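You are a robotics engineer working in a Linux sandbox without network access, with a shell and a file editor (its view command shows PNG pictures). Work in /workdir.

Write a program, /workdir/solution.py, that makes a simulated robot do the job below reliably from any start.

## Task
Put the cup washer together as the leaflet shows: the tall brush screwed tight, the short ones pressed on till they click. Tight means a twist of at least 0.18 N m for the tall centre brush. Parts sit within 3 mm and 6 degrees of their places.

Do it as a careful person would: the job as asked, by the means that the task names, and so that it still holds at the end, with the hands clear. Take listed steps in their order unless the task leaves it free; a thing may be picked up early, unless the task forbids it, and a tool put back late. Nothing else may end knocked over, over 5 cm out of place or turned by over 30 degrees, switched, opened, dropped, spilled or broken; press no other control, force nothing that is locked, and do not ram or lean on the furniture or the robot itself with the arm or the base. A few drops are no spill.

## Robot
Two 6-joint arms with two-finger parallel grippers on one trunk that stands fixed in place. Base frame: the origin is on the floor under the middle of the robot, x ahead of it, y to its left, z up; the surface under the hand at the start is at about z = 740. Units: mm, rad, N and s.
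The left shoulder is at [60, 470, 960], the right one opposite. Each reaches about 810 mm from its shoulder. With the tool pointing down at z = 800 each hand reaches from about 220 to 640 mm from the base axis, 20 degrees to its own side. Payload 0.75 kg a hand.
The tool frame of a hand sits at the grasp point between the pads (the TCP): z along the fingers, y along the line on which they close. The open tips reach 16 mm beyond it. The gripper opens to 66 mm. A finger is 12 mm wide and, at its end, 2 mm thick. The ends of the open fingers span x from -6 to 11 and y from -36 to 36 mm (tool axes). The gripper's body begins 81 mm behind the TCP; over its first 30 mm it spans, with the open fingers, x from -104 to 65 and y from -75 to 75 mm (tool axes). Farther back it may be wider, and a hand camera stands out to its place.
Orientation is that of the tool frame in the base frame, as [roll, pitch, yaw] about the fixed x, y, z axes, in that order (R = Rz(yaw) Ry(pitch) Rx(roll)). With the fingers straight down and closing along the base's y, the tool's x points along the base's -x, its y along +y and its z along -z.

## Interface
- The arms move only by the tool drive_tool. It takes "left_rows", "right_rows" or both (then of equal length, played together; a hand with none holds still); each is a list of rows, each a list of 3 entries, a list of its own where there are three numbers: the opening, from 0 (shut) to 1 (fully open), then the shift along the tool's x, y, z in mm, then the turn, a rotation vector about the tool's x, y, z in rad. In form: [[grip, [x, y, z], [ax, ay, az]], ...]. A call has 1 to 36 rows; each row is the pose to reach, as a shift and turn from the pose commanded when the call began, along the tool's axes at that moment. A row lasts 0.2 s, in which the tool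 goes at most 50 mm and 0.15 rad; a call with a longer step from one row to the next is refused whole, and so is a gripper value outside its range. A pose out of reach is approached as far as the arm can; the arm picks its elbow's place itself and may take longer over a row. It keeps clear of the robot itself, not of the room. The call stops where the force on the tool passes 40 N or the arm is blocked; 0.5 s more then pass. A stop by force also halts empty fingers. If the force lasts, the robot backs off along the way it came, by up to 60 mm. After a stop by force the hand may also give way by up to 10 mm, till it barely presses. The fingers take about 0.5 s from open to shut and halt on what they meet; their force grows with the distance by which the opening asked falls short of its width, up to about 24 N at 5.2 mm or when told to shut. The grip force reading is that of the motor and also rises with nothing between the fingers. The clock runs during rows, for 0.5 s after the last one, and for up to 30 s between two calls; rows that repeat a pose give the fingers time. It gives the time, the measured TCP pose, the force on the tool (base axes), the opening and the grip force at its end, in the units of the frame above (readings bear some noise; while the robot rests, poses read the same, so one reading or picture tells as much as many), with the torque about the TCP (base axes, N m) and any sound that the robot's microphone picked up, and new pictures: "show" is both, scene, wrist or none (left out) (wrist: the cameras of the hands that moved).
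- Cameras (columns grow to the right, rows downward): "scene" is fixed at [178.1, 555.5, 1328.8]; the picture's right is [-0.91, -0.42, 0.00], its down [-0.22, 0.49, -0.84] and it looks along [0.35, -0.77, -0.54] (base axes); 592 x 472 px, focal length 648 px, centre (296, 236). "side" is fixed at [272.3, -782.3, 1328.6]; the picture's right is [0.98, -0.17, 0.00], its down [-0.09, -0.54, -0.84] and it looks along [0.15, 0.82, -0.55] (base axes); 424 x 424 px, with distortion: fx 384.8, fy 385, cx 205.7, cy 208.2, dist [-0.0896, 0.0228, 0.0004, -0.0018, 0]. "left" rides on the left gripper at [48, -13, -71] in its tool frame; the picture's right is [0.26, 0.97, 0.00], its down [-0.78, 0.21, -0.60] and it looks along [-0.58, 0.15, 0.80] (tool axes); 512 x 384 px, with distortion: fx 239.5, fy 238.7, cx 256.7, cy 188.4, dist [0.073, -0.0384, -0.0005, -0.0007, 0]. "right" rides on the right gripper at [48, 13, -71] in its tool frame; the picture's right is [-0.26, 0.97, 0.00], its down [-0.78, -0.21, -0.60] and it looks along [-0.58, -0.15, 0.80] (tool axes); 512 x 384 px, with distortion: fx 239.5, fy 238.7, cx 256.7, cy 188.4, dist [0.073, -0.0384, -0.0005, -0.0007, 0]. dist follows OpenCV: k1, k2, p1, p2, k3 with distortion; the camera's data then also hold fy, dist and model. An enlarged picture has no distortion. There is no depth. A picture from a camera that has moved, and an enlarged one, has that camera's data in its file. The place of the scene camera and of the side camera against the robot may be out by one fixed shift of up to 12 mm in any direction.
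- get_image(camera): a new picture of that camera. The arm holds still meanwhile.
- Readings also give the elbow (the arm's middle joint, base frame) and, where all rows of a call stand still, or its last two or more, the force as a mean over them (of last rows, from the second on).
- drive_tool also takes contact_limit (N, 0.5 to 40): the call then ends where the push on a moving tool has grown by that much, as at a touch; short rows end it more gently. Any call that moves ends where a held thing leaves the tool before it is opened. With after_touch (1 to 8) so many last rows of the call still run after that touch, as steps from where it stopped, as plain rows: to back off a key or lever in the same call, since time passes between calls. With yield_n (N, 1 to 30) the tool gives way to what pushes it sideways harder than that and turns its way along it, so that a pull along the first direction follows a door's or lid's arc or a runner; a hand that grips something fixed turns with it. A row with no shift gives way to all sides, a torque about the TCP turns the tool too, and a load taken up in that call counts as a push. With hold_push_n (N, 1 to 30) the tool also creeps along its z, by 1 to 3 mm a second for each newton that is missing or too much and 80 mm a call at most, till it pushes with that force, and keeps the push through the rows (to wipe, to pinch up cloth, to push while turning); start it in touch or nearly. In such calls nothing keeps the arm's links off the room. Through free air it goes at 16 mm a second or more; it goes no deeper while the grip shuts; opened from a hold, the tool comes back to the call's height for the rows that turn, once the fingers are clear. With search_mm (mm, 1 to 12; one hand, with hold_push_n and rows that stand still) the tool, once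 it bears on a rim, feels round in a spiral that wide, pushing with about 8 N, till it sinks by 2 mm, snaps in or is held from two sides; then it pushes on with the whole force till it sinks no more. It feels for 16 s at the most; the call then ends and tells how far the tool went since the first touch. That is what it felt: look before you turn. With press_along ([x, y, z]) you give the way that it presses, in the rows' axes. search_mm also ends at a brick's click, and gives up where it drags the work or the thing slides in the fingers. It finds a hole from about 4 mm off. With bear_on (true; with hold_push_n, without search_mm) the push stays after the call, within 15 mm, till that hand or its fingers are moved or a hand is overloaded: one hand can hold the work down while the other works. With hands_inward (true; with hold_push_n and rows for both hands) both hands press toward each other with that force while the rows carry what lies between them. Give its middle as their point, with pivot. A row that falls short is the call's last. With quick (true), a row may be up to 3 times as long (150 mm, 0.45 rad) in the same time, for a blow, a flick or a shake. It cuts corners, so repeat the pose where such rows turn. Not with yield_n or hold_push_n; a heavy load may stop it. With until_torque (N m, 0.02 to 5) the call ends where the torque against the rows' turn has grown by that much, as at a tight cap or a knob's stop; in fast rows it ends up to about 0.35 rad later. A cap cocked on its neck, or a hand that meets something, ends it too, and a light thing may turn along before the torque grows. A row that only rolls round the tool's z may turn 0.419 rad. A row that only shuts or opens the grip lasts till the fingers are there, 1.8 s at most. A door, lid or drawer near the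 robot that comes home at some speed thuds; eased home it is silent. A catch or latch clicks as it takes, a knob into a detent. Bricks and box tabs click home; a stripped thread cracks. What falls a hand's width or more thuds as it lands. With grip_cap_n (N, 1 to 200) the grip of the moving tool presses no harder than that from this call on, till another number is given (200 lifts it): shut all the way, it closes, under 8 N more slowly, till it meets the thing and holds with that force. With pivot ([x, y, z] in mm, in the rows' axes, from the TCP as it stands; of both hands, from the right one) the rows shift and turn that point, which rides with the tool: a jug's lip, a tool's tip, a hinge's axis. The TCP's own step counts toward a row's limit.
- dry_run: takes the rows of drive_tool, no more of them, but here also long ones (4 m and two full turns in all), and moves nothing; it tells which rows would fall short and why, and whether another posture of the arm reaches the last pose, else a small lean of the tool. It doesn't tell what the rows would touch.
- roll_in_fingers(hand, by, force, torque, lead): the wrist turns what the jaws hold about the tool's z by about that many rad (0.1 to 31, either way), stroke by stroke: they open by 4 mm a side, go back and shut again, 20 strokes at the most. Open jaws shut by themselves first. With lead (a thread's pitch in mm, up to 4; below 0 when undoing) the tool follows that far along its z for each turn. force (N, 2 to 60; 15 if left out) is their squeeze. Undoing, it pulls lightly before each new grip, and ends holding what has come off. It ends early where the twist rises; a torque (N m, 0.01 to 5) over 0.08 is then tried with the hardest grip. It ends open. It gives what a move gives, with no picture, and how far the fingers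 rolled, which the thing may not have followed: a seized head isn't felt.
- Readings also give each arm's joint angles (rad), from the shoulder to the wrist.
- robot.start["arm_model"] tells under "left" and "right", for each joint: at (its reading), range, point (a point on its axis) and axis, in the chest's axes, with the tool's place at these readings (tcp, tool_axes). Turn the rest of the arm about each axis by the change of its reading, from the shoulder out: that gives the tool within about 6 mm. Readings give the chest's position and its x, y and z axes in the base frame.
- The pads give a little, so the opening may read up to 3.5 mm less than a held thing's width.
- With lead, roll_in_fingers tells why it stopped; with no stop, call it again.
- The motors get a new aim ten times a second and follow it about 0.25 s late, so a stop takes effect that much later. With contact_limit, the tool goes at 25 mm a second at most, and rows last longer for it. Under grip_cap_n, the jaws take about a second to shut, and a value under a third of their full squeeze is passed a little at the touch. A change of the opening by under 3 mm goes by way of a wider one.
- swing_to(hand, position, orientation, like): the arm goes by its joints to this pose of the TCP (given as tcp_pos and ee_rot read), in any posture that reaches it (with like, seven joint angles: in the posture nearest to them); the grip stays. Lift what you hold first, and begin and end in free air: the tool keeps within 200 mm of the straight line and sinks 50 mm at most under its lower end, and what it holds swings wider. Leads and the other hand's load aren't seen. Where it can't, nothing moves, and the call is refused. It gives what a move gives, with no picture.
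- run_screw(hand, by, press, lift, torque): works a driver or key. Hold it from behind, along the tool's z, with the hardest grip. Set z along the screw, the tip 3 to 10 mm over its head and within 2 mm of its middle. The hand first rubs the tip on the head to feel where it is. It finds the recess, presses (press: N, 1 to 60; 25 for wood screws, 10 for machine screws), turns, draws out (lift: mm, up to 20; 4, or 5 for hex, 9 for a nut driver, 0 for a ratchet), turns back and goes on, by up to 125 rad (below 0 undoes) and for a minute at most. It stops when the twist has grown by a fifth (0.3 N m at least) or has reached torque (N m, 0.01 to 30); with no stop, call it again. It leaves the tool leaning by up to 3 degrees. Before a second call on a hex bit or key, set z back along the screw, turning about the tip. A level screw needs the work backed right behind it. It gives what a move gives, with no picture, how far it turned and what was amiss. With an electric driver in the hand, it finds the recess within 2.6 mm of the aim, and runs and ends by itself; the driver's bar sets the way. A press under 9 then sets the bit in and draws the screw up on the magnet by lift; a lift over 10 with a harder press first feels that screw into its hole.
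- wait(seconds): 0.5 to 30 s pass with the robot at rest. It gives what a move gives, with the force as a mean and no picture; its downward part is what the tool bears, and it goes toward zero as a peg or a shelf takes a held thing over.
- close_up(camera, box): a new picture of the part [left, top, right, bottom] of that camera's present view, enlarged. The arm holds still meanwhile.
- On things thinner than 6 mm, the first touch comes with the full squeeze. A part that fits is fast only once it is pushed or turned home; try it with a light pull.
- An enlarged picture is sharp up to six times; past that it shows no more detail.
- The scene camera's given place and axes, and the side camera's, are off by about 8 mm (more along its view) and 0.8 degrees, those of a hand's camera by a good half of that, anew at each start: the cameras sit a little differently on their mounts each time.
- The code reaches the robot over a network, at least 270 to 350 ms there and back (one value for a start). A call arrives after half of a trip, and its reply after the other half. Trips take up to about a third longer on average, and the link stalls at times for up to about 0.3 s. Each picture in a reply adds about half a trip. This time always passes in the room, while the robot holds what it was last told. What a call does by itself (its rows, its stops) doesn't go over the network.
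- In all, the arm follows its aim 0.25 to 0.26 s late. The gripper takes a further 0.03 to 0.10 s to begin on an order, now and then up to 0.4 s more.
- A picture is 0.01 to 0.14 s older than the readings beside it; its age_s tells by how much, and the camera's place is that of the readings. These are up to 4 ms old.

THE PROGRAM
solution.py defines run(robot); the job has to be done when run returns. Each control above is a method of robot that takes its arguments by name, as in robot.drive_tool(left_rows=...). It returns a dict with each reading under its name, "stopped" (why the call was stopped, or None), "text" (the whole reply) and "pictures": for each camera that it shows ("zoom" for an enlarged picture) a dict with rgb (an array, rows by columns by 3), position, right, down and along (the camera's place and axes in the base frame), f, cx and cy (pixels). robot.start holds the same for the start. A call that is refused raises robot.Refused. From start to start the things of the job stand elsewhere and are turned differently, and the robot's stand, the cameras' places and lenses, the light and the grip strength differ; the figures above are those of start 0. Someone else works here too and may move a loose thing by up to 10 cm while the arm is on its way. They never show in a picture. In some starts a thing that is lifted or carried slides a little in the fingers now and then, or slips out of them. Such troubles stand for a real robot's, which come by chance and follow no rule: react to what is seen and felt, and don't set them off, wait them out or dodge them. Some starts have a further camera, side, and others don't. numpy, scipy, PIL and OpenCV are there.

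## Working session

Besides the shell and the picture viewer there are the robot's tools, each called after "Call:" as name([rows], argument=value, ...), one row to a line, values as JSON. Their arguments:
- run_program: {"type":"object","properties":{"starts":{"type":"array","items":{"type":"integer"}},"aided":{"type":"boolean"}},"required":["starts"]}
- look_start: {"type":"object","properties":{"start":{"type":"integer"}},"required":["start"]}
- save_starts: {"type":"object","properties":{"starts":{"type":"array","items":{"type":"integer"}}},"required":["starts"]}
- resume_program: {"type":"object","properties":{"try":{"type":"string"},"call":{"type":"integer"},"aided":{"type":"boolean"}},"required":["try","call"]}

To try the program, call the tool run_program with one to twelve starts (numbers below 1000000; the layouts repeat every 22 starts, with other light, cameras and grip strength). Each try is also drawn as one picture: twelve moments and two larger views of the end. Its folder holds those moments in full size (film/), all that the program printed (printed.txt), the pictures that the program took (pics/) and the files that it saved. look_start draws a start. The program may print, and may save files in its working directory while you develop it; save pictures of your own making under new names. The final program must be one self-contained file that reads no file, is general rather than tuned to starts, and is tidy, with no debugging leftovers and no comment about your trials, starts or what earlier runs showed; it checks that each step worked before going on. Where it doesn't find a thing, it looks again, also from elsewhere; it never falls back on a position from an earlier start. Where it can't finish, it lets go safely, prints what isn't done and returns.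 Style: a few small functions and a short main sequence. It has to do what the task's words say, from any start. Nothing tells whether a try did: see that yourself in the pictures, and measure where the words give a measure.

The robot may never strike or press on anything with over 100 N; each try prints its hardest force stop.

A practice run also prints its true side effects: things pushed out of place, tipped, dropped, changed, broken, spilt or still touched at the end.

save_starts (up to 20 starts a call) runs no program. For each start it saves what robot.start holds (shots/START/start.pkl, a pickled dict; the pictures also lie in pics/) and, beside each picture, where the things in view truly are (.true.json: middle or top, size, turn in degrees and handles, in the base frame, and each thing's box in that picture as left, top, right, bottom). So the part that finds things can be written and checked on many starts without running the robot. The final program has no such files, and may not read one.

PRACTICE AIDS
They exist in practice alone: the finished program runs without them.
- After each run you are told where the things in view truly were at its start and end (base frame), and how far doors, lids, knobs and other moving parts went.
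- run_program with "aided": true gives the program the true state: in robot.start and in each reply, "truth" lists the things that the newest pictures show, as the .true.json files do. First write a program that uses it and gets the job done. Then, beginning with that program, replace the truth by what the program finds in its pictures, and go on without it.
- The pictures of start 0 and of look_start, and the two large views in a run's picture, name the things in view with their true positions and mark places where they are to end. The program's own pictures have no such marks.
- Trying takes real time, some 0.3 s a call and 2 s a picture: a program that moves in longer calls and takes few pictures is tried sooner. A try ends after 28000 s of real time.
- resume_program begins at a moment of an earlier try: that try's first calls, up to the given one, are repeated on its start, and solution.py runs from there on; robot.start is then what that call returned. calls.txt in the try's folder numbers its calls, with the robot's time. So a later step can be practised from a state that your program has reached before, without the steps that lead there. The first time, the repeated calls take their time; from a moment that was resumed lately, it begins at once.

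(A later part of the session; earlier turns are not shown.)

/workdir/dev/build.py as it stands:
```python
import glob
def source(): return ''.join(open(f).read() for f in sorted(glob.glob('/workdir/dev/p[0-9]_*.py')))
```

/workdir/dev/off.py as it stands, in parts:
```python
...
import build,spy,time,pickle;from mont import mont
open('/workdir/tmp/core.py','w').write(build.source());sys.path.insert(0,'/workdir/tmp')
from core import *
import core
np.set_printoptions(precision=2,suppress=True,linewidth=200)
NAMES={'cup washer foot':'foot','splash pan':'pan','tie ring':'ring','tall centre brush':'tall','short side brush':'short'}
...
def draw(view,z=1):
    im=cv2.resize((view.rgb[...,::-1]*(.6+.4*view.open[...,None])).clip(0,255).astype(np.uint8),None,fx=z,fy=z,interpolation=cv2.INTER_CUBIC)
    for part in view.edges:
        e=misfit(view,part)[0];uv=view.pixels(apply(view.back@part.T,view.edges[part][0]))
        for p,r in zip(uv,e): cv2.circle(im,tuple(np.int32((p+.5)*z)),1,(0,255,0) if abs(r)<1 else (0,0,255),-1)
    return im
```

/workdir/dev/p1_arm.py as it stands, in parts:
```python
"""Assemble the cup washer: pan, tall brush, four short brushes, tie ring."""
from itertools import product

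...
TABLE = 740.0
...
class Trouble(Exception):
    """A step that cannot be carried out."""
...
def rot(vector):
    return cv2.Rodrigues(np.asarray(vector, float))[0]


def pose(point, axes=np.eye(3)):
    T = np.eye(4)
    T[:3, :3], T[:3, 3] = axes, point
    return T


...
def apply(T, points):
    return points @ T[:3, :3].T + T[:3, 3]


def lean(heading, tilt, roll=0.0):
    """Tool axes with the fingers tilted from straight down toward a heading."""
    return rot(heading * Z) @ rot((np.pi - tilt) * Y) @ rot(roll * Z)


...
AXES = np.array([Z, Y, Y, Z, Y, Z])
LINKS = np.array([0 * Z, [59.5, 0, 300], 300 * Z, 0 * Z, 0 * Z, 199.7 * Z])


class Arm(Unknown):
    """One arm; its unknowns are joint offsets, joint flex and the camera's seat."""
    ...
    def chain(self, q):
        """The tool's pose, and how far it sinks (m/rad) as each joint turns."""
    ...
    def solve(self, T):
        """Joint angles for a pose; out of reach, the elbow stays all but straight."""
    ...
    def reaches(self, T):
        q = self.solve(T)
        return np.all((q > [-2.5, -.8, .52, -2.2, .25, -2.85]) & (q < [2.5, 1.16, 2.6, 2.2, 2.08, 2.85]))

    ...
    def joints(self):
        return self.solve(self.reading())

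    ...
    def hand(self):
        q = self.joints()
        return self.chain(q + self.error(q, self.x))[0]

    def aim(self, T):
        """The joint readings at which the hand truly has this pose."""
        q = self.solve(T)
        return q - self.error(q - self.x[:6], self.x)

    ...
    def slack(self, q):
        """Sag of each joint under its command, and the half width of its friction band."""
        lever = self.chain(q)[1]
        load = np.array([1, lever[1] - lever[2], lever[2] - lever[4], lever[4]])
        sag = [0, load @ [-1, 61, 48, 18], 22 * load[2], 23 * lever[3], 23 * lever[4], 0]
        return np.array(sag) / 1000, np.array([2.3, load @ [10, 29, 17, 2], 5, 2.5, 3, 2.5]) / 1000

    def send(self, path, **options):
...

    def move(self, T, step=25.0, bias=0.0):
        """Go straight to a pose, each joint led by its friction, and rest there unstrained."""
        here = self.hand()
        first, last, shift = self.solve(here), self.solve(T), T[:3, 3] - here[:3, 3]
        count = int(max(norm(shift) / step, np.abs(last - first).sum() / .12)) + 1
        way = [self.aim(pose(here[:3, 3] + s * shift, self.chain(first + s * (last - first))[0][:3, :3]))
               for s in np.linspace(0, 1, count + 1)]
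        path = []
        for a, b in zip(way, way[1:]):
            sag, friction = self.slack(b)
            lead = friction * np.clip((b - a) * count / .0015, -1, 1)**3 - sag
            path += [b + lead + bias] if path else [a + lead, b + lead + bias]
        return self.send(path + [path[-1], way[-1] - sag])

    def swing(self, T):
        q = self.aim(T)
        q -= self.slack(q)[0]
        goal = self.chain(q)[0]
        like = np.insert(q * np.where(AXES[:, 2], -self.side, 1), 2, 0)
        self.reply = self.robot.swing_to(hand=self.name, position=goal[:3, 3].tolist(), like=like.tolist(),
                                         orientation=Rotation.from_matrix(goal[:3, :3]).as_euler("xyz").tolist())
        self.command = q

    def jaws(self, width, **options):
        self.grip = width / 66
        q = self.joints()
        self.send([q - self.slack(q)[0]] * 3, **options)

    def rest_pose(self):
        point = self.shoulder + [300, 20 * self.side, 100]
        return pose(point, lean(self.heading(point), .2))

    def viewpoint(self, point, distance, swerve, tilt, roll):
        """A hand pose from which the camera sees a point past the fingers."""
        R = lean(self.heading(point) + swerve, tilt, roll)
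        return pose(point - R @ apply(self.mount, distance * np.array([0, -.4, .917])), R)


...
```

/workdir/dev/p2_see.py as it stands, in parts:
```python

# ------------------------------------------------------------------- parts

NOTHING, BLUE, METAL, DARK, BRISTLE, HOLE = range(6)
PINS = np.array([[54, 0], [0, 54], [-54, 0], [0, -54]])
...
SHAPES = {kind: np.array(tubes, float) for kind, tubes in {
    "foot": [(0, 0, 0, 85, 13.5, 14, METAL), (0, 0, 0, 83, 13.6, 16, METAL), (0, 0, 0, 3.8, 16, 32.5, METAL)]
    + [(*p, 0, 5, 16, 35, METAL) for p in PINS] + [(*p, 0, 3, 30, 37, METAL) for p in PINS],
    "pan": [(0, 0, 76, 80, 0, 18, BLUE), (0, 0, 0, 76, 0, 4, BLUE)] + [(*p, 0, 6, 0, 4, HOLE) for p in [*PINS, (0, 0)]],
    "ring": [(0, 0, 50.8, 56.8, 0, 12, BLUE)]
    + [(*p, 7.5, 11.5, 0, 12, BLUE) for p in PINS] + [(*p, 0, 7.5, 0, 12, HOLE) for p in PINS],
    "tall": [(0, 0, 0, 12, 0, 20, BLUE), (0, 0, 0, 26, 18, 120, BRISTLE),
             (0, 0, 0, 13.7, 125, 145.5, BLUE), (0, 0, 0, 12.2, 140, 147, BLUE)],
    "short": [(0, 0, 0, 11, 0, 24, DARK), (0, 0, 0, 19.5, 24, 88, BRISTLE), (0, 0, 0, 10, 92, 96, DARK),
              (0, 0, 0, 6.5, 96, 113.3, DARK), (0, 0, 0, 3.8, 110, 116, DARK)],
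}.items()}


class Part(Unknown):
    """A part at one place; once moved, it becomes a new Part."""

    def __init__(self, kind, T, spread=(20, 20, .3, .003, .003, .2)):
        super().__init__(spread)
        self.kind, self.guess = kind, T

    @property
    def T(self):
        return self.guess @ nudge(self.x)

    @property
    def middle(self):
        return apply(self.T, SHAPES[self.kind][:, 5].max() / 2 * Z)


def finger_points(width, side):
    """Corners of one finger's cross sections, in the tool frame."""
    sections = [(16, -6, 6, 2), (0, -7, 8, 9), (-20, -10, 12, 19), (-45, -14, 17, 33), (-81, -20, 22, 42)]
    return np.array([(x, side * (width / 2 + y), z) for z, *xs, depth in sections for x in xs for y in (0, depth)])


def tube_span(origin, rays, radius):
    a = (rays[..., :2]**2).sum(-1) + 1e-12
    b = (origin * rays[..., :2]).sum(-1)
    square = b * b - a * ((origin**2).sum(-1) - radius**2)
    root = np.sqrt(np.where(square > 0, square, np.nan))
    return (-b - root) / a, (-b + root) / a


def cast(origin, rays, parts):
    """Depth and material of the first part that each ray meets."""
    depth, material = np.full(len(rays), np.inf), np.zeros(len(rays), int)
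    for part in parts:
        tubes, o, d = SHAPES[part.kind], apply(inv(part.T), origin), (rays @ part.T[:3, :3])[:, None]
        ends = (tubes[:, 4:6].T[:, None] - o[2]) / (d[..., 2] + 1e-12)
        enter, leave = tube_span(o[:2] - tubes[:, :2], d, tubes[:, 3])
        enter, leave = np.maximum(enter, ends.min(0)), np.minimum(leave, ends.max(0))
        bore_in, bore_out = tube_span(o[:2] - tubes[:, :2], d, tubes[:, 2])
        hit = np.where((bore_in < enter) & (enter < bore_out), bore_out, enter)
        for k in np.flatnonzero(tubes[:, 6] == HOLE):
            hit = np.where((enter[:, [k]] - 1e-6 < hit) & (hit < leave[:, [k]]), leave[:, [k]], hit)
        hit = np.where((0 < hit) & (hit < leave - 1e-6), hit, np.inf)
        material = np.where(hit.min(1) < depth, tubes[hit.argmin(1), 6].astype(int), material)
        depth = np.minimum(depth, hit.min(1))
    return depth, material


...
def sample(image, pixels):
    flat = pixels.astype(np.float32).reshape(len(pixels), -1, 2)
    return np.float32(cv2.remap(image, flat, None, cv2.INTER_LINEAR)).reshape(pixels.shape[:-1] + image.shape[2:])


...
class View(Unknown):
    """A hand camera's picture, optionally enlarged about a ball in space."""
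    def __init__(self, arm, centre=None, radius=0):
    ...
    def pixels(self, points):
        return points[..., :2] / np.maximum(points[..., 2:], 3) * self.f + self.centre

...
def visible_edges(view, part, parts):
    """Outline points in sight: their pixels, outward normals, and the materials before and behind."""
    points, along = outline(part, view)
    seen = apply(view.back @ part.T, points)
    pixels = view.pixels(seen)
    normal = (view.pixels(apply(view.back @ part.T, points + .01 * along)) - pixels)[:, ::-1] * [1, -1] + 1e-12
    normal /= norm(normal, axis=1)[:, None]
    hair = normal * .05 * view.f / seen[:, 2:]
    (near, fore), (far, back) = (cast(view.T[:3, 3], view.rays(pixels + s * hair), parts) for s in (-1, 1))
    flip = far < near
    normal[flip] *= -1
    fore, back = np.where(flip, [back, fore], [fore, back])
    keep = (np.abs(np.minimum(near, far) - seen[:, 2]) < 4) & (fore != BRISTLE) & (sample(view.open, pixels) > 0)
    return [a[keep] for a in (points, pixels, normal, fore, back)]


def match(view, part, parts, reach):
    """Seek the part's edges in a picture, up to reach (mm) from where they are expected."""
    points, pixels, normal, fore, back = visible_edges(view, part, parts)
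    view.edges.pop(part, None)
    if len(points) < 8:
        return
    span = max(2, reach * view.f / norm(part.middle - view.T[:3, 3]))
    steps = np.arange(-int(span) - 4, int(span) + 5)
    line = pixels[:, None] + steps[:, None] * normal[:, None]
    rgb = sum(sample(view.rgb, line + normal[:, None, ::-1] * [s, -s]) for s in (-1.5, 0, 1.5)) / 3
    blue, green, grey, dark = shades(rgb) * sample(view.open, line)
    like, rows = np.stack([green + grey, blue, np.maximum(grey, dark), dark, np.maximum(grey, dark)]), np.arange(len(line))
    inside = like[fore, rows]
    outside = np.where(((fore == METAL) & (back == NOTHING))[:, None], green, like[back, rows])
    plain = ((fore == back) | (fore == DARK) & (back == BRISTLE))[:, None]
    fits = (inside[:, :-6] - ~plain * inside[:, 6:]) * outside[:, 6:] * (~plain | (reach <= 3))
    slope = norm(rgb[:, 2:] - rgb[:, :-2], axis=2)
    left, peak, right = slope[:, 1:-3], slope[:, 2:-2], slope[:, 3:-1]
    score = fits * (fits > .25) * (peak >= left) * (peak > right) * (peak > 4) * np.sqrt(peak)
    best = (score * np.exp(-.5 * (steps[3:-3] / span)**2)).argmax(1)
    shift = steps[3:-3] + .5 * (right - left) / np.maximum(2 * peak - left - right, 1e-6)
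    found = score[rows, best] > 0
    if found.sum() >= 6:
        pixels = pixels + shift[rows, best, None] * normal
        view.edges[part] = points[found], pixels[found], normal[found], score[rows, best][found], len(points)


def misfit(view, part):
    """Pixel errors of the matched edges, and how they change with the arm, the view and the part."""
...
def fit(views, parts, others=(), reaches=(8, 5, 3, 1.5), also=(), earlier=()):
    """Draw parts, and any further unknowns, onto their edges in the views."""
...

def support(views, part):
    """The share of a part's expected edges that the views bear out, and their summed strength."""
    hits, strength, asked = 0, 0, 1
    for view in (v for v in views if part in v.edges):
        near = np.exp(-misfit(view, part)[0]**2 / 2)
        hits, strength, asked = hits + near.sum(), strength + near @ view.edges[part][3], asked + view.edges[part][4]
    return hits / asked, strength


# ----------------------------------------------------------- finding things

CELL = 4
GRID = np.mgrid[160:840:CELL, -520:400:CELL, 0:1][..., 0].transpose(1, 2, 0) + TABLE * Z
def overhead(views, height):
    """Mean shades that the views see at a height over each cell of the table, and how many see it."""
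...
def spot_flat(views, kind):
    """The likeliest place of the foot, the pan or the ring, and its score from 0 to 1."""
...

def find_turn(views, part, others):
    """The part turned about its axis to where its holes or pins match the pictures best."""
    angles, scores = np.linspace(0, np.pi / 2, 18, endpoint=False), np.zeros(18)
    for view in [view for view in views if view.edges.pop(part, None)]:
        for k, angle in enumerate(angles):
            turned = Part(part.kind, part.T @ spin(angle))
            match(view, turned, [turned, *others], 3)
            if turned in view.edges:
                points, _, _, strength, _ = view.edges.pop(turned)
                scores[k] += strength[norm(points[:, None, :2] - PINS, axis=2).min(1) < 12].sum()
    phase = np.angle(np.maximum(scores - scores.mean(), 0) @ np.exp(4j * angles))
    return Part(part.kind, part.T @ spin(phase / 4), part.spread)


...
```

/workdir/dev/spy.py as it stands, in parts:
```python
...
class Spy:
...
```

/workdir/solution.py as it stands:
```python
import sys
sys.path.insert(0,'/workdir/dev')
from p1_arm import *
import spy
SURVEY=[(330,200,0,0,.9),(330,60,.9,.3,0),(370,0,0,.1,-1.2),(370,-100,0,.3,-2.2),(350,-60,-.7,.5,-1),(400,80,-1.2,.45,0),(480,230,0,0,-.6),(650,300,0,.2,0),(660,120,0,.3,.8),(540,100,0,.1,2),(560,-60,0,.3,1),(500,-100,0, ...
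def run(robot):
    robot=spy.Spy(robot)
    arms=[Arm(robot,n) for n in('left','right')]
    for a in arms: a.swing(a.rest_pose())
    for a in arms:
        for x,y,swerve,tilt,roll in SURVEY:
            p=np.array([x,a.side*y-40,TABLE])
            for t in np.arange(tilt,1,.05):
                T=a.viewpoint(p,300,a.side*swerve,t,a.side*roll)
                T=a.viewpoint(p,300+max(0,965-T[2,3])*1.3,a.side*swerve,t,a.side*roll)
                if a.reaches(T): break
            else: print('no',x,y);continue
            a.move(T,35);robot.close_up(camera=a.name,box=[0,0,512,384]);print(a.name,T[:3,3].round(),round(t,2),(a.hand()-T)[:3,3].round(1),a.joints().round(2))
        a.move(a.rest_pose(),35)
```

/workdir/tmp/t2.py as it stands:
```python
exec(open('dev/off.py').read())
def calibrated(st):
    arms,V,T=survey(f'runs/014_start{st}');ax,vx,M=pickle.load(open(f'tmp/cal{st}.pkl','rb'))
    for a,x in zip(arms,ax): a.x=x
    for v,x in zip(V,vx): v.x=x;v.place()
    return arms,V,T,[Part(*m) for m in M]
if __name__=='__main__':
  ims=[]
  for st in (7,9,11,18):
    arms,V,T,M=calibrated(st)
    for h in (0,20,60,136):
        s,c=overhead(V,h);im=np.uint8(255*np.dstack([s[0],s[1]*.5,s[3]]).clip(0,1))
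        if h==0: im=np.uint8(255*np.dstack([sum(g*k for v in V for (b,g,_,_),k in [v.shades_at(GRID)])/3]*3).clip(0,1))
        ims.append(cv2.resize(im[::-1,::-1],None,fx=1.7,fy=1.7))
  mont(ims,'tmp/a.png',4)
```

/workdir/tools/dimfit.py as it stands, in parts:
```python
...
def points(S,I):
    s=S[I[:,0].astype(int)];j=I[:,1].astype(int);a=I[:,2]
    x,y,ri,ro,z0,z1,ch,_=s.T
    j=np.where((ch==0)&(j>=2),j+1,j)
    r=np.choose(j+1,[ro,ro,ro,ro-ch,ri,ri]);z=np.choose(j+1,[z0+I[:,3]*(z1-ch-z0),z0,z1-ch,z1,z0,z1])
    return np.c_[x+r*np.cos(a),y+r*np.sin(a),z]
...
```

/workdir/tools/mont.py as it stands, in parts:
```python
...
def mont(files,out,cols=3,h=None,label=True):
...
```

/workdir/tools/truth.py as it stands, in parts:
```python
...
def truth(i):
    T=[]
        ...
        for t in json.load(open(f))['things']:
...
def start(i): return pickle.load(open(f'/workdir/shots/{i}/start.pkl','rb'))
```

```bash
cd /workdir && sed -n 1,60p runs/007_start12/solution.py | grep -n -B3 -A10 -i 'integ\|bias\|I=' | head -40; grep drag runs/007_start12/out.txt 2>/dev/null| cut -c1-120 | head -30 || true; grep drag runs/007_start12/printed.txt | cut -c1-120 | head -20
```

```text
15-    p=np.array([530,-245,760.]);R.go(pose(p+70*Z,O));R.go(pose(p,O),step=8);R.jaws(.4);R.go(pose(p+70*Z,O));tell(robot,'ring')
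16-    p=np.array([535,-15,775.]);O=lean(R.az(p),.6)
17-    R.go(pose(p+50*Z,O));R.go(pose(p,O),step=8);R.jaws(0);R.pic();zoom(robot,'scene',p)
18:    p0=R.true()[:3,3];p1=np.array([380,35,p0[2]]);bias=np.zeros(6)
19-    for f in list(np.linspace(0,1,12)[1:])+[1,1]:
20:        R.goal=pose(p0+f*(p1-p0),O);q=R.k.ik(R.goal,0)-R.dq;c0=R.k.ik(R.cmd,0);c1=q-R.band(q)[0]+bias
21:        R.send([c0+(c1-c0)*k/4 for k in range(1,5)],'drag');bias+=.7*(q-R.q())
22-    tell(robot,'foot')
23-    R.go(R.true());R.jaws(.4);R.go(pose(R.true()[:3,3]+[0,0,70],O))
24-    pan=tell(robot,'pan')[0];foot=tell(robot,'foot')[0]
25-    a=np.radians(pan['yaw']-45);p=np.r_[pan['centre'][:2],762]+78*d(a);O=down(a+np.pi/2)
26-    R.go(pose(p+50*Z,O));R.pic();R.go(pose(p,O),step=8);R.jaws(0);R.pic();R.go(pose(p+60*Z,O));R.pic();tell(robot,'pan');zoom(robot,'scene',p+60*Z)
27-    a=np.radians(foot['yaw']-45);p=np.r_[foot['centre'][:2],762+16]+78*d(a);O=down(a+np.pi/2)
28-    R.go(pose(p+45*Z,O));R.go(pose(p+28*Z,O));R.pic();t=tell(robot,'pan')[0]
29-    p[:2]+=np.array(foot['centre'][:2])-t['centre'][:2]
30-    R.go(pose(p+25*Z,O));tell(robot,'pan');R.go(pose(p,O),step=3);tell(robot,'pan');R.pic()
31-    R.jaws(.3);R.go(pose(p+80*Z,O));tell(robot,'pan','foot')
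r 38.2 drag [534.9 -15.3 778.1] err [12.8 -5.4  0.2] [ 0.5 -1.  -0.8] F [25.6, 17.6, -5.7] 0.04 7.1
r 39.9 drag [522.7 -18.1 778.3] err [ 14.8 -12.6   0.4] [-0.1 -0.5 -1.5] F [27.3, 11.9, 1.0] 0.1 7.1
r 41.6 drag [501.9 -10.6 778.2] err [ 8.2 -9.6  0.3] [-0.5 -0.1 -1. ] F [23.8, 5.8, 0.4] 0.04 7.1
r 43.2 drag [483.7  -0.5 778.4] err [ 4.2 -4.   0.5] [-0.2 -0.1 -0.2] F [20.0, 2.5, -0.2] -0.04 7.1
r 44.9 drag [465.4   7.7 778.2] err [ 0.1 -0.3  0.3] [ 0.3 -0.1  0.1] F [23.8, 7.3, -0.1] 0.05 7.1
r 46.5 drag [453.5  12.1 778.6] err [ 2.5 -0.4  0.6] [ 0.3 -0.3 -0.1] F [23.2, 5.1, -0.2] 0.09 7.1
r 48.1 drag [435.7  17.7 778.4] err [-1.2  0.6  0.5] [-0.4  0.2 -0.3] F [18.2, 1.0, -0.3] 0.1 7.1
r 49.7 drag [425.   19.7 778.2] err [ 2.4 -1.8  0.2] [ 0.   0.3 -0.1] F [20.9, 3.4, 0.3] 0.04 7.1
r 51.3 drag [410.6  25.1 778.5] err [ 2.2 -1.   0.6] [ 0.1 -0.1 -0.3] F [23.0, 7.1, 0.9] 0.02 7.1
r 53.0 drag [393.4  30.4 778.5] err [-0.8 -0.1  0.5] [ 0.3 -0.2 -0.2] F [20.7, 3.2, 0.6] 0.04 7.1
r 54.6 drag [381.8  34.6 778.5] err [ 1.8 -0.4  0.6] [ 0.1 -0.  -0. ] F [20.9, 3.9, 0.2] 0.08 7.1
r 56.2 drag [380.7  34.9 778.5] err [ 0.7 -0.1  0.6] [ 0.1 -0.2 -0.1] F [22.6, 5.7, -0.2] -0.02 7.1
r 57.8 drag [379.8  34.8 778.6] err [-0.2 -0.2  0.7] [ 0.2 -0.2 -0.1] F [21.4, 7.5, 0.6] -0.08 7.1
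```

```bash
cd /workdir && python - <<'E'
s=open('dev/p1_arm.py').read()
a=s.index('    def move(self');b=s.index('    def swing')
s=s[:a]+'''    def move(self, T, step=30.0, bias=0.0):
        """Go to a pose, each joint led by its friction, and rest there unstrained."""
        here = self.hand()
        first, last = self.solve(here), self.solve(T)
        a, b = (complex(*(M[:2, 3] - self.shoulder[:2])) for M in (here, T))
        count = int(max(norm(T[:3, 3] - here[:3, 3]) / step, np.abs(last - first).sum() / .125)) + 1
        way, path = [], []
        for s in np.linspace(0, 1, count + 1):
            arc = a * (b / a)**s + complex(*self.shoulder[:2])
            point = arc.real, arc.imag, here[2, 3] + s * (T[2, 3] - here[2, 3])
            way.append(self.aim(pose(point, self.chain(first + s * (last - first))[0][:3, :3])))
        for before, q in zip(way, way[1:]):
            sag, friction = self.slack(q)
            lead = friction * np.clip((q - before) * count / .0015, -1, 1)**3 - sag + bias
            path += [q + lead] if path else [before + lead, q + lead]
        return self.send(path + [path[-1], q - sag + bias])

    def go(self, T, step=30.0):
        if not (self.move(T, step) or self.move(T, step / 3)):
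            raise Trouble(f"the {self.name} arm is held up")

    def feel(self, T, back, distances, give=5.0):
        """Near a pose in small steps from the side `back`; how far short the hand stays."""
        bias = 0
        for distance in distances:
            goal = pose(distance * back) @ T
            free = self.move(goal, 3, bias)
            short = (self.hand() - T)[:3, 3] @ back
            if not free or short - distance > give:
                break
            if short - distance < 3:
                bias += .5 * (self.aim(goal) - self.joints())
        return short

    def press(self, newtons):
        """Bear straight down for a moment, then ease off."""
        q = self.joints()
        levers, (sag, friction) = self.chain(q)[1], self.slack(q)
        strain = newtons * levers / STIFFNESS + friction * np.tanh(20 * levers)
        self.send([q - sag + s * strain for s in (.3, .5, .65, .8, .9, 1, 1)])
        self.jaws(0)

'''+s[b:]
a=s.index('    def viewpoint')
s=s[:a]+'''    def leaning(self, point, angle):
        """A turn that leans the tool away from the shoulder, which lengthens the reach."""
        return rot(-angle * rot(self.heading(point) * Z) @ Y)

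    def aloft(self, T, height):
        """The pose lifted to at least a height, and leaned as far as the reach needs."""
        point = np.r_[T[:2, 3], max(T[2, 3], height)]
        poses = [pose(point, self.leaning(point, angle) @ T[:3, :3]) for angle in np.arange(0, .9, .04)]
        return next((M for M in poses if self.solve(M)[2] > .5), poses[-1])

    def viewpoint(self, point, swerve, tilt, roll, nearest):
        """A pose above all the parts from which the camera sees a point past the fingers."""
        for angle, distance in product(np.arange(0, 1, .06), range(nearest, nearest + 200, 15)):
            R = self.leaning(point, angle) @ lean(self.heading(point) + self.side * swerve, tilt, self.side * roll)
            T = pose(point - R @ apply(self.mount, distance * np.array([0, -.4, .917])), R)
            if apply(T, hand_points(66))[:, 2].min() > TABLE + 195 and self.reaches(T):
                return T
'''
s=s.replace("199.7 * Z])\n","199.7 * Z])\nSTIFFNESS = np.array([100, 300, 400, 60, 110, 14])  # N m per rad\n")
open('dev/p1_arm.py','w').write(s)

s=open('dev/p2_see.py').read()
s=s.replace("NOTHING, BLUE, METAL, DARK, BRISTLE, HOLE = range(6)","NOTHING, BLUE, METAL, DARK, DARK_BRISTLE, PALE_BRISTLE, HOLE = range(7)")
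s=s.replace("18, 120, BRISTLE","18, 120, PALE_BRISTLE").replace("19.5, 24, 88, BRISTLE","18.5, 24, 88, DARK_BRISTLE")
s=s.replace('''spread=(20, 20, .3, .003, .003, .2)):
        super().__init__(spread)
        self.kind, self.guess = kind, T
''','''spread=FLAT, tubes=None):
        super().__init__(spread)
        self.kind, self.guess, self.tubes = kind, T, SHAPES[kind] if tubes is None else tubes
''').replace("SHAPES[self.kind]","self.tubes").replace("SHAPES[part.kind]","part.tubes")
s=s.replace('''}.items()}
''','''}.items()}

# How far a part may be from where it is first taken to be: along and about its x, y and z.
FLAT = 20, 20, .3, .003, .003, .2
UPRIGHT = 20, 20, 6, .005, .005, .01
ANYHOW = 20, 20, 20, .2, .2, .2
''')
a=s.index('def finger_points');b=s.index('def tube_span')
s=s[:a].rstrip()+'''

    @property
    def lying(self):
        return self.T[2, 2] < .8

    def distance(self, points):
        """How far each point is from the part, its hollows counted as solid."""
        p = apply(inv(self.T), points)[..., None, :]
        x, y, _, radius, low, high, _ = self.tubes.T
        return np.maximum(np.hypot(p[..., 0] - x, p[..., 1] - y) - radius, np.maximum(low - p[..., 2], p[..., 2] - high)).min(-1)

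    def gap(self, points):
        """How far each point is from the part, as seen from above."""
        spine = apply(self.T, np.linspace(.15, .85, 4)[:, None] * self.tubes[:, 5].max() * Z)
        radius = (norm(self.tubes[:, :2], axis=1) + self.tubes[:, 3]).max()
        return norm(points[..., None, :2] - spine[:, :2], axis=-1).min(-1) - radius


def finger_points(width, side):
    """Corners of one finger's cross sections, in the tool frame."""
    z = np.linspace(16, -81, 13)
    rear, front, depth = (np.interp(-z, [-16, 0, 45, 81], sizes)
                          for sizes in ([-6, -7, -14, -20], [6, 8, 17, 22], [2, 9, 33, 42]))
    return np.vstack([np.c_[x, side * (width / 2 + y), z] for x in (rear, front) for y in (0 * z, depth)])


@lru_cache
def hand_points(width):
    """Points on the fingers, the gripper's body with its camera, and the wrist."""
    body = product(np.linspace(-104, 70, 8), np.linspace(-75, 75, 7), (-78, -115))
    wrist = product((-45, 0, 45), (-45, 0, 45), (-150, -190, -230))
    return np.vstack([finger_points(width, -1), finger_points(width, 1), *body, *wrist])


'''+s[b:]
s=s.replace('''    keep = (np.abs(np.minimum(near, far) - seen[:, 2]) < 4) & (fore != BRISTLE) & (sample(view.open, pixels) > 0)
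''','''    sharp = (fore < DARK_BRISTLE) | (fore == DARK_BRISTLE) & (back < DARK)
    keep = (np.abs(np.minimum(near, far) - seen[:, 2]) < 4) & sharp & (sample(view.open, pixels) > 0)
''')
s=s.replace('''    like, rows = np.stack([green + grey, blue, np.maximum(grey, dark), dark, np.maximum(grey, dark)]), np.arange(len(line))
    inside = like[fore, rows]
''','''    neutral, rows = np.maximum(grey, dark), np.arange(len(line))
    like = np.stack([green + grey, blue, neutral, np.minimum(neutral, 2 * dark), dark, neutral])
    inside = like[fore, rows]
''').replace("(back == BRISTLE)","(back == DARK_BRISTLE)")
s=s.replace('''        view.edges[part] = points[found], pixels[found], normal[found], score[rows, best][found], len(points)
''','''        share = ~plain[:, 0] * np.where(fore == DARK_BRISTLE, .3, 1)
        view.edges[part] = points[found], pixels[found], normal[found], score[rows, best][found], share[found], share.sum()
''')
a=s.index('def support');b=s.index('# ------',a)
s=s[:a]+'''def support(views, part):
    """The share of a part's outline that the views bear out."""
    hits, asked = 0, 10
    for view in (view for view in views if part in view.edges):
        error = misfit(view, part)[0] * norm(part.middle - view.T[:3, 3]) / view.f
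        hits, asked = hits + np.exp(-error**2 / 2) @ view.edges[part][4], asked + view.edges[part][5]
    return hits / asked


'''+s[b:]
a=s.index('def find_turn')
s=s[:a]+'''def spot_brushes(views, kind, count):
    """Likely poses of a kind of brush, standing or lying, best first."""
    blue, green, _, dark = np.stack([overhead(views, height)[0] for height in range(0, 160, 8)], 1)
    body, ends = (dark, dark) if kind == "short" else (1 - blue - green, blue)
    body, ends = (ndimage.gaussian_filter(volume, (0, 1, 1)) for volume in (body, ends))
    contrast = np.maximum(ends - ndimage.gaussian_filter(ends, (0, 7, 7)), 0)
    length, radius = SHAPES[kind][:, [5, 3]].max(0)
    poses = [pose((length / 2 + 4) * Z)] + [
        pose((radius + 35 * np.cos(tilt)) * Z, rot(heading * Z) @ rot(tilt * Y))
        for heading in np.arange(24) * np.pi / 12 for tilt in (1.25, 1.57)]

    def along(volume, T, share):
        x, y, z = apply(T, share * length * Z)
        return np.roll(volume[max(0, round(z / 8))], (-round(x / CELL), -round(y / CELL)), (0, 1))

    scores = np.array([np.prod([along(body, T, s) for s in (-.22, -.1, .1, .22)], 0)
                       * np.prod([along(ends, T, s) + .1 for s in (-.42, .42)], 0)
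                       * np.mean([along(contrast, T, s) for s in (-.42, -.2, 0, .2, .42)], 0) for T in poses])
    for _ in range(count):
        k, *cell = np.unravel_index(scores.argmax(), scores.shape)
        T = pose(GRID[tuple(cell)]) @ poses[k] @ pose(-length / 2 * Z)
        yield T, scores.max()
        scores[:, Part(kind, T).gap(GRID) < 12] = 0


'''+s[a:]
open('dev/p2_see.py','w').write(s)
s=open('dev/p1_arm.py').read().replace("from itertools import product","from functools import lru_cache\nfrom itertools import product");open('dev/p1_arm.py','w').write(s)
E
cat > solution.py <<'E'
import sys
sys.path.insert(0,'/workdir/dev')
import spy,build
exec(build.source())
SURVEY=[(320,250,-.4,.35,0),(450,250,-1.1,.45,0),(650,250,-1,.4,0),(690,150,0,.2,.8),(560,140,-1.2,.3,0),(420,100,-1.2,.45,0),(290,130,-.7,.25,0),(330,20,.9,.3,0),(370,-40,0,.1,-1.2),(370,-140,0,.3,-2.2),(350,-100,-.7,.5,-1),(500,-140,0,.5,0),(400,-10,0,.6,.3),(560,-80,0,.3,1),(520,60,0,.1,2),(370,-10,0,.15,1.5)]
def run(robot):
    robot=spy.Spy(robot)
    arms=[Arm(robot,n) for n in('left','right')]
    for a in arms: a.swing(a.rest_pose())
    for a in arms:
        for x,y,swerve,tilt,roll in SURVEY:
            T=a.viewpoint(np.array([x,a.side*(y+40)-40,TABLE]),swerve,tilt,roll,300)
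            if T is None: print('no',x,y);continue
            a.go(T,35);View(a);print(a.name,T[:3,3].round(),(a.hand()-T)[:3,3].round(1),a.joints().round(2))
        a.go(a.rest_pose(),35)
E
python - <<'E'
import sys;sys.path[:0]=['dev','tools','.']
from solution import *;import truth
class R: start=truth.start(0)
for n in('left',):
    a=Arm(R,n)
    for x,y,swerve,tilt,roll in SURVEY:
        T=a.viewpoint(np.array([x,a.side*(y+40)-40,TABLE]),swerve,tilt,roll,300)
        print(None if T is None else (T[:3,3].round(),a.solve(T).round(2)))
E
```

```text
(array([270., 337., 954.]), array([-0.38, -0.48,  2.43, -0.28,  0.94,  0.86]))
(array([449., 381., 955.]), array([-0.01,  0.18,  1.76, -0.48,  1.25,  1.77]))
(array([618., 366., 961.]), array([-0.05,  0.72,  0.85, -0.39,  1.47,  1.33]))
(array([608., 207., 971.]), array([-0.45,  0.74,  0.78, -0.01,  1.31,  0.82]))
(array([574., 229., 959.]), array([-0.34,  0.81,  0.67, -0.3 ,  1.62,  1.43]))
(array([469., 222., 955.]), array([-0.36,  0.45,  1.35, -0.46,  1.39,  1.73]))
(array([293., 209., 963.]), array([-0.73, -0.07,  2.  , -0.23,  1.07,  1.05]))
(array([240.,  26., 959.]), array([-1.3 ,  0.36,  1.45,  0.29,  1.23, -1.25]))
(array([342., -29., 960.]), array([-1.06,  0.79,  0.69,  0.  ,  1.57, -1.23]))
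(array([327., -86., 967.]), array([-1.13,  0.74,  0.78,  0.01,  1.25, -2.23]))
(array([354.,  38., 968.]), array([-0.82,  0.4 ,  1.4 , -0.47,  1.09,  0.15]))
(array([406., -21., 959.]), array([-0.96,  0.56,  1.18,  0.01,  0.91, -0.02]))
(array([288., 150., 963.]), array([-0.95, -0.15,  2.2 , -0.01,  0.49,  0.31]))
(array([498.,  17., 981.]), array([-0.8 ,  0.86,  0.53, -0.01,  1.4 ,  1.03]))
(array([508.,  95., 959.]), array([-0.7 ,  0.78,  0.7 , -0.01,  1.5 ,  2.03]))
(array([364.,  32., 958.]), array([-0.96,  0.54,  1.14, -0.01,  1.32,  1.54]))
```

```bash
cd /workdir && cat >> dev/p2_see.py <<'E'


def find_flat(views, kind, others):
    place, score = spot_flat(views, kind)
    if score < .3:
        return []
    part = Part(kind, pose(place))
    fit(views, [part], others, (10, 6))
    part = find_turn(views, part, others)
    fit(views, [part], others)
    return [part]


def find_brushes(views, kind, count, others):
    """The brushes whose outlines the views bear out best."""
    guesses, found = [], []
    for T, _ in spot_brushes(views, kind, 10 if kind == "short" else 3):
        if T[2, 2] > .8:
            guesses.append(Part(kind, T, UPRIGHT))
        else:
            end_for_end = pose(SHAPES[kind][:, 5].max() * Z, rot(np.pi * X))
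            guesses += [Part(kind, M, ANYHOW) for M in (T, T @ end_for_end)]
    for part in guesses:
        fit(views, [part], others, (12, 8, 5, 3, 1.5))
    for part in sorted(guesses, key=lambda part: -support(views, part)):
        apart = all(other.distance(part.middle) > 12 for other in [*others, *found])
        if apart and support(views, part) > .2:
            found.append(part)
    return found[:count]
E
cat > tmp/t3.py <<'E'
src=open('tmp/t2.py').read();exec(src[:src.index('if __name__')])
for st in map(int,sys.argv[1:]):
    arms,V,T,M=calibrated(st);t0=time.time();print('start',st)
    off=M[1].middle-[t for t in T if 'ring' in t['name']][0]['centre']
    for kind in('tall','short'):
        TT=np.array([t['centre'] for t in T if NAMES[t['name']]==kind])
        for k,(P,s) in enumerate(spot_brushes(V,kind,7 if kind=='short' else 2)):
            for M2 in [P]+[P@pose(SHAPES[kind][:,5].max()*Z,rot(np.pi*X))]*int(P[2,2]<.8):
                p=Part(kind,M2,UPRIGHT if P[2,2]>.8 else ANYHOW);m0=p.middle;fit(V,[p],M,(12,8,5,3,1.5));d=p.middle-off-TT;d=d[norm(d,axis=1).argmin()]
                if norm(d)<20 or support(V,p)>.1: print('  ',kind,m0.round(),'%.3f'%s,d.round(1),p.T[:3,2],'sup %.2f'%support(V,p),sum(p in v.edges for v in V))
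                if kind=='tall' and k==0: tall=p
                for v in V: v.edges.pop(p,None)
        M.append(tall)
    print(round(time.time()-t0))
E
python tmp/t3.py 7 9 > tmp/o1 & python tmp/t3.py 11 18; wait; cat tmp/o1
```

```text
start 11
   tall [ 672. -184.  766.] 0.137 [ 211.7 -234.3  -50.7] [-0.03  1.    0.08] sup 0.22 20
   tall [ 672. -184.  766.] 0.137 [ 212.3 -234.5  -50.8] [ 0.05 -1.   -0.05] sup 0.25 20
   tall [ 388. -376.  777.] 0.129 [ -79.8 -442.2  -44.4] [-0.23 -0.93  0.29] sup 0.23 12
   tall [ 388. -376.  777.] 0.129 [ -77.7 -440.4  -51.3] [ 0.26  0.87 -0.43] sup 0.11 14
   short [388.  64. 802.] 0.200 [-0.6  0.4  1.3] [-0. -0.  1.] sup 0.42 19
   short [280. 132. 770.] 0.119 [ -7.9  29.8 -28.6] [-0.19  0.95 -0.25] sup 0.10 13
   short [ 164. -500.  770.] 0.107 [-226.2 -554.1  -30.6] [-0.19 -0.96 -0.22] sup 0.11 4
11
start 18
   tall [508. 204. 818.] 0.242 [0.2 0.7 0.6] [-0. -0.  1.] sup 0.54 9
   tall [724. -32. 766.] 0.180 [ 206.1 -235.4  -47.2] [0.01 1.   0.08] sup 0.23 16
   tall [724. -32. 766.] 0.180 [ 210.3 -235.3  -47.1] [ 0.06 -1.   -0.02] sup 0.23 16
   short [ 160. -392.  770.] 0.185 [-273.6 -598.5  -23.6] [0.05 1.   0.08] sup 0.12 5
   short [ 160. -392.  770.] 0.185 [-273.1 -596.3  -22.6] [-0.02 -1.   -0.03] sup 0.11 5
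   short [344. 280. 770.] 0.180 [ -0.6  22.3 -27.8] [ 0.01 -0.95  0.32] sup 0.14 7
   short [344. 280. 770.] 0.180 [ -0.7  27.1 -27.1] [-0.02  0.98 -0.22] sup 0.13 7
   short [ 160. -464.  770.] 0.155 [-273.1 -667.   -22.8] [0.02 1.   0.04] sup 0.13 5
   short [ 160. -464.  770.] 0.155 [-272.6 -665.3  -22. ] [-0.   -1.   -0.01] sup 0.14 5
   short [700. 248. 770.] 0.123 [ 28.9  24.2 -30.9] [-0.71 -0.65  0.28] sup 0.14 11
   short [700. 248. 770.] 0.123 [ 30.7  25.9 -31.7] [ 0.75  0.61 -0.24] sup 0.11 11
   short [588. 256. 770.] 0.118 [ 15.4  25.  -36.4] [-0.5  -0.76  0.42] sup 0.12 9
   short [ 160. -320.  770.] 0.107 [-273.3 -525.5  -23. ] [0.06 0.99 0.1 ] sup 0.11 5
   short [ 160. -320.  770.] 0.107 [-272.9 -521.5  -22.3] [-0.01 -1.   -0.01] sup 0.11 5
13
start 7
   tall [ 628. -136.  766.] 0.135 [ 214.1 -240.   -49.2] [-0.04  0.99  0.1 ] sup 0.22 18
   tall [ 628. -136.  766.] 0.135 [ 214.3 -239.1  -50.9] [ 0.04 -1.   -0.03] sup 0.24 19
   tall [412. 108. 818.] 0.101 [-0.6  1.7  0.2] [-0. -0.  1.] sup 0.70 15
   short [ 160. -380.  770.] 0.113 [-170.2 -486.7  -19.5] [0.02 1.   0.03] sup 0.16 5
   short [ 160. -380.  770.] 0.113 [-170.  -483.   -19.5] [ 0. -1. -0.] sup 0.12 5
   short [272. 172. 770.] 0.088 [ -8.2  34.1 -40. ] [ 0.2  -0.91  0.36] sup 0.14 11
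   short [272. 172. 770.] 0.088 [-12.6  37.  -33.8] [-0.28  0.92 -0.27] sup 0.12 11
   short [348. 112. 802.] 0.076 [-0.8  0.7  0.2] [-0.  0.  1.] sup 0.41 16
12
start 9
   tall [ 648. -160.  766.] 0.189 [ 153.4 -322.8  -51.6] [0.01 1.   0.08] sup 0.21 21
   tall [ 648. -160.  766.] 0.189 [ 153.4 -322.7  -52. ] [ 0.01 -1.   -0.05] sup 0.25 22
   tall [496. 164. 818.] 0.164 [ 2. -1.  1.] [-0. -0.  1.] sup 0.55 13
   short [284. 224. 770.] 0.192 [ -4.3  28.1 -32.4] [ 0.24 -0.9   0.37] sup 0.15 10
   short [284. 224. 770.] 0.192 [ -1.   30.8 -31.6] [-0.1   0.94 -0.34] sup 0.15 10
   short [408. 212. 770.] 0.159 [ 10.5  31.4 -34.5] [-0.25 -0.91  0.34] sup 0.12 14
   short [408. 212. 770.] 0.159 [ 10.7  32.6 -30.9] [ 0.26  0.92 -0.29] sup 0.11 15
   short [ 160. -512.  770.] 0.124 [-361.8 -599.9  -16.5] [0.22 0.96 0.18] sup 0.12 4
   short [ 160. -512.  770.] 0.124 [-362.  -598.7  -16.5] [-0.24 -0.95 -0.18] sup 0.13 4
   short [696. 244. 759.] 0.102 [-13.2  72.9 -45.5] [-0.89 -0.44 -0.1 ] sup 0.11 10
   short [696. 244. 759.] 0.102 [-15.9  68.7 -44.7] [ 0.89  0.44 -0.07] sup 0.12 10
12
```

```bash
cd /workdir && python - <<'E'
s=open('dev/p2_see.py').read()
a=s.index('def spot_brushes');b=s.index('def find_turn')
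s=s[:a]+'''def bare_table(views):
    """The cells where the table itself shows."""
    (_, green, _, _), count = overhead(views, 0)
    return ndimage.binary_opening(green * count > np.minimum(1.5, .4 + count / 4), iterations=2)


def spot_brushes(views, kind):
    """Likely poses of a kind of brush: first standing, then lying."""
    blue, green, _, dark = np.stack([overhead(views, height)[0] for height in range(0, 152, 8)], 1)
    body, blue = (ndimage.gaussian_filter(v, (0, 1.3, 1.3)) for v in (dark if kind == "short" else 1 - blue - green, blue))
    mark = body**3 if kind == "short" else blue
    mark = np.maximum(mark - ndimage.gaussian_filter(mark, (0, 7, 7)), 0)
    on_table = ndimage.distance_transform_edt(~bare_table(views)) * CELL < 40
    length, radius = SHAPES[kind][:, [5, 3]].max(0)
    marked = (-.2, 0, .2) if kind == "short" else (-.43, .43, .43)
    lying = [pose((radius + 35 * np.cos(tilt)) * Z, rot(heading * Z) @ rot(tilt * Y))
             for heading in np.arange(24) * np.pi / 12 for tilt in (1.25, 1.57)]

    def along(volume, T, shares):
        steps = np.rint(apply(T, np.outer(shares, length * Z)) / [-CELL, -CELL, 8]).astype(int)
        return np.prod([np.roll(volume[z], (x, y), (0, 1)) + .05 for x, y, z in steps], 0)

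    for poses in ([pose((length / 2 + 4) * Z)], lying):
        scores = np.array([on_table * along(body, T, (-.2, .2)) * along(mark, T, marked) for T in poses])
        for _ in range(9 if kind == "short" else 3):
            k, *cell = np.unravel_index(scores.argmax(), scores.shape)
            T = pose(GRID[tuple(cell)]) @ poses[k] @ pose(-length / 2 * Z)
            yield T, scores.max()
            scores[:, Part(kind, T).gap(GRID) < 12] = 0


'''+s[b:]
open('dev/p2_see.py','w').write(s)
s=open('tmp/t3.py').read().replace("spot_brushes(V,kind,7 if kind=='short' else 2)","spot_brushes(V,kind)").replace("support(V,p)>.1:","support(V,p)>.18:").replace("print('  ',kind,","print('  ',kind,k,")
open('tmp/t3.py','w').write(s)
E
python tmp/t3.py 7 9 > tmp/o1 & python tmp/t3.py 11 18; wait; cat tmp/o1
```

```text
start 7
   tall 0 [412. 108. 818.] 0.187 [-0.6  1.7  0.2] [-0. -0.  1.] sup 0.70 15
   tall 3 [ 628. -132.  766.] 0.151 [ 214.5 -239.8  -50.5] [-0.03  1.    0.08] sup 0.23 19
   tall 3 [ 628. -132.  766.] 0.151 [ 214.1 -238.7  -50.6] [ 0.03 -1.   -0.03] sup 0.22 19
   tall 4 [ 320. -328.  777.] 0.046 [ -92.2 -444.8  -41.9] [-0.03 -0.95  0.31] sup 0.21 10
   tall 4 [ 320. -328.  777.] 0.046 [ -91.9 -436.1  -47.1] [ 0.    0.92 -0.4 ] sup 0.28 10
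   short 0 [284. 132. 802.] 0.184 [-0.8  0.  -2.8] [-0.  0.  1.] sup 0.23 10
   short 1 [344. 108. 802.] 0.165 [-0.8  0.7  0.1] [-0.  0.  1.] sup 0.41 16
   short 2 [484. 136. 802.] 0.084 [-0.7  2.3 -5.6] [-0.  0.  1.] sup 0.16 17
   short 9 [576.  36. 770.] 0.059 [ 1.4  6.3 -2. ] [-0.26 -0.91  0.32] sup 0.15 22
   short 9 [576.  36. 770.] 0.059 [0.6 6.  0.2] [ 0.24  0.91 -0.33] sup 0.09 23
30
start 9
   tall 0 [496. 164. 818.] 0.265 [ 2. -1.  1.] [-0. -0.  1.] sup 0.55 13
   tall 1 [512. 200. 818.] 0.006 [ 1.9 -0.8  1.2] [-0. -0.  1.] sup 0.55 13
   tall 3 [ 652. -160.  766.] 0.198 [ 154.2 -323.   -51.5] [-0.    1.    0.08] sup 0.22 20
   tall 3 [ 652. -160.  766.] 0.198 [ 153.4 -321.7  -51.1] [ 0.   -1.   -0.03] sup 0.24 21
   tall 4 [652. -24. 766.] 0.063 [ 157.8 -197.5  -50.8] [-0.05 -1.    0.05] sup 0.19 17
   short 0 [408. 180. 802.] 0.224 [ 1.7 -0.1  0.5] [ 0. -0.  1.] sup 0.32 15
   short 1 [300. 196. 802.] 0.118 [ 1.5  0.8 -0. ] [ 0. -0.  1.] sup 0.28 11
   short 2 [508.  88. 802.] 0.083 [ 0.5 -1.9  0.3] [ 0. -0.  1.] sup 0.46 18
   short 3 [696. 172. 802.] 0.067 [ 1.4 -3.6  0.4] [-0. -0.  1.] sup 0.39 10
   short 8 [292. 228. 802.] 0.007 [ 0.2 14.6  0.9] [ 0. -0.  1.] sup 0.13 10
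   short 16 [720. 176. 770.] 0.006 [ -6.2  -6.  -14.3] [ 0.93  0.29 -0.25] sup 0.08 11
29Traceback (most recent call last):
  File "/workdir/tmp/t3.py", line 1, in <module>
    src=open('tmp/t2.py').read();exec(src[:src.index('if __name__')])
                                 ~~~~^^^^^^^^^^^^^^^^^^^^^^^^^^^^^^^^
  File "<string>", line 1, in <module>
  File "<string>", line 6, in <module>
NameError: name 'np' is not defined
```

```bash
cd /workdir && python - <<'E'
s=open('dev/off.py').read()
a=s.index("open('/workdir/tmp/core.py'");b=s.index("np.set_print")
s=s[:a]+"exec(build.code())\n"+s[b:]
s+='''
def crop(v,m,r=100,z=3,n=300):
    c=apply(v.back,m.middle);uv=v.pixels(c);h=r*v.f/c[2];im=draw(v,z)
    return cv2.resize(cv2.getRectSubPix(im,(int(2*h*z),int(2*h*z)),tuple(uv*z)),(n,n),interpolation=cv2.INTER_AREA)
def best(V,m,n): return sorted([v for v in V if m in v.edges],key=lambda v:-v.edges[m][5])[:n]
'''
open('dev/off.py','w').write(s)
open('dev/build.py','a').write('''def code():
    import linecache
    s=source();linecache.cache['core']=(len(s),None,s.splitlines(True),'core');return compile(s,'core','exec')
''')
E
cat > tmp/t4.py <<'E'
src=open('tmp/t2.py').read();exec(src[:src.index('if __name__')])
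arms,V,T,M=calibrated(7);C=list(spot_brushes(V,'short'));ims=[]
for k in (0,2,9):
    P=C[k][0];p=Part('short',P,UPRIGHT if P[2,2]>.8 else ANYHOW);fit(V,[p],M,(12,8,5,3,1.5));ims+=[crop(v,p,70) for v in best(V,p,10)[::2]]
mont(ims,'tmp/a.png',5)
E
python tmp/t4.py
```

```text
(no output)
```

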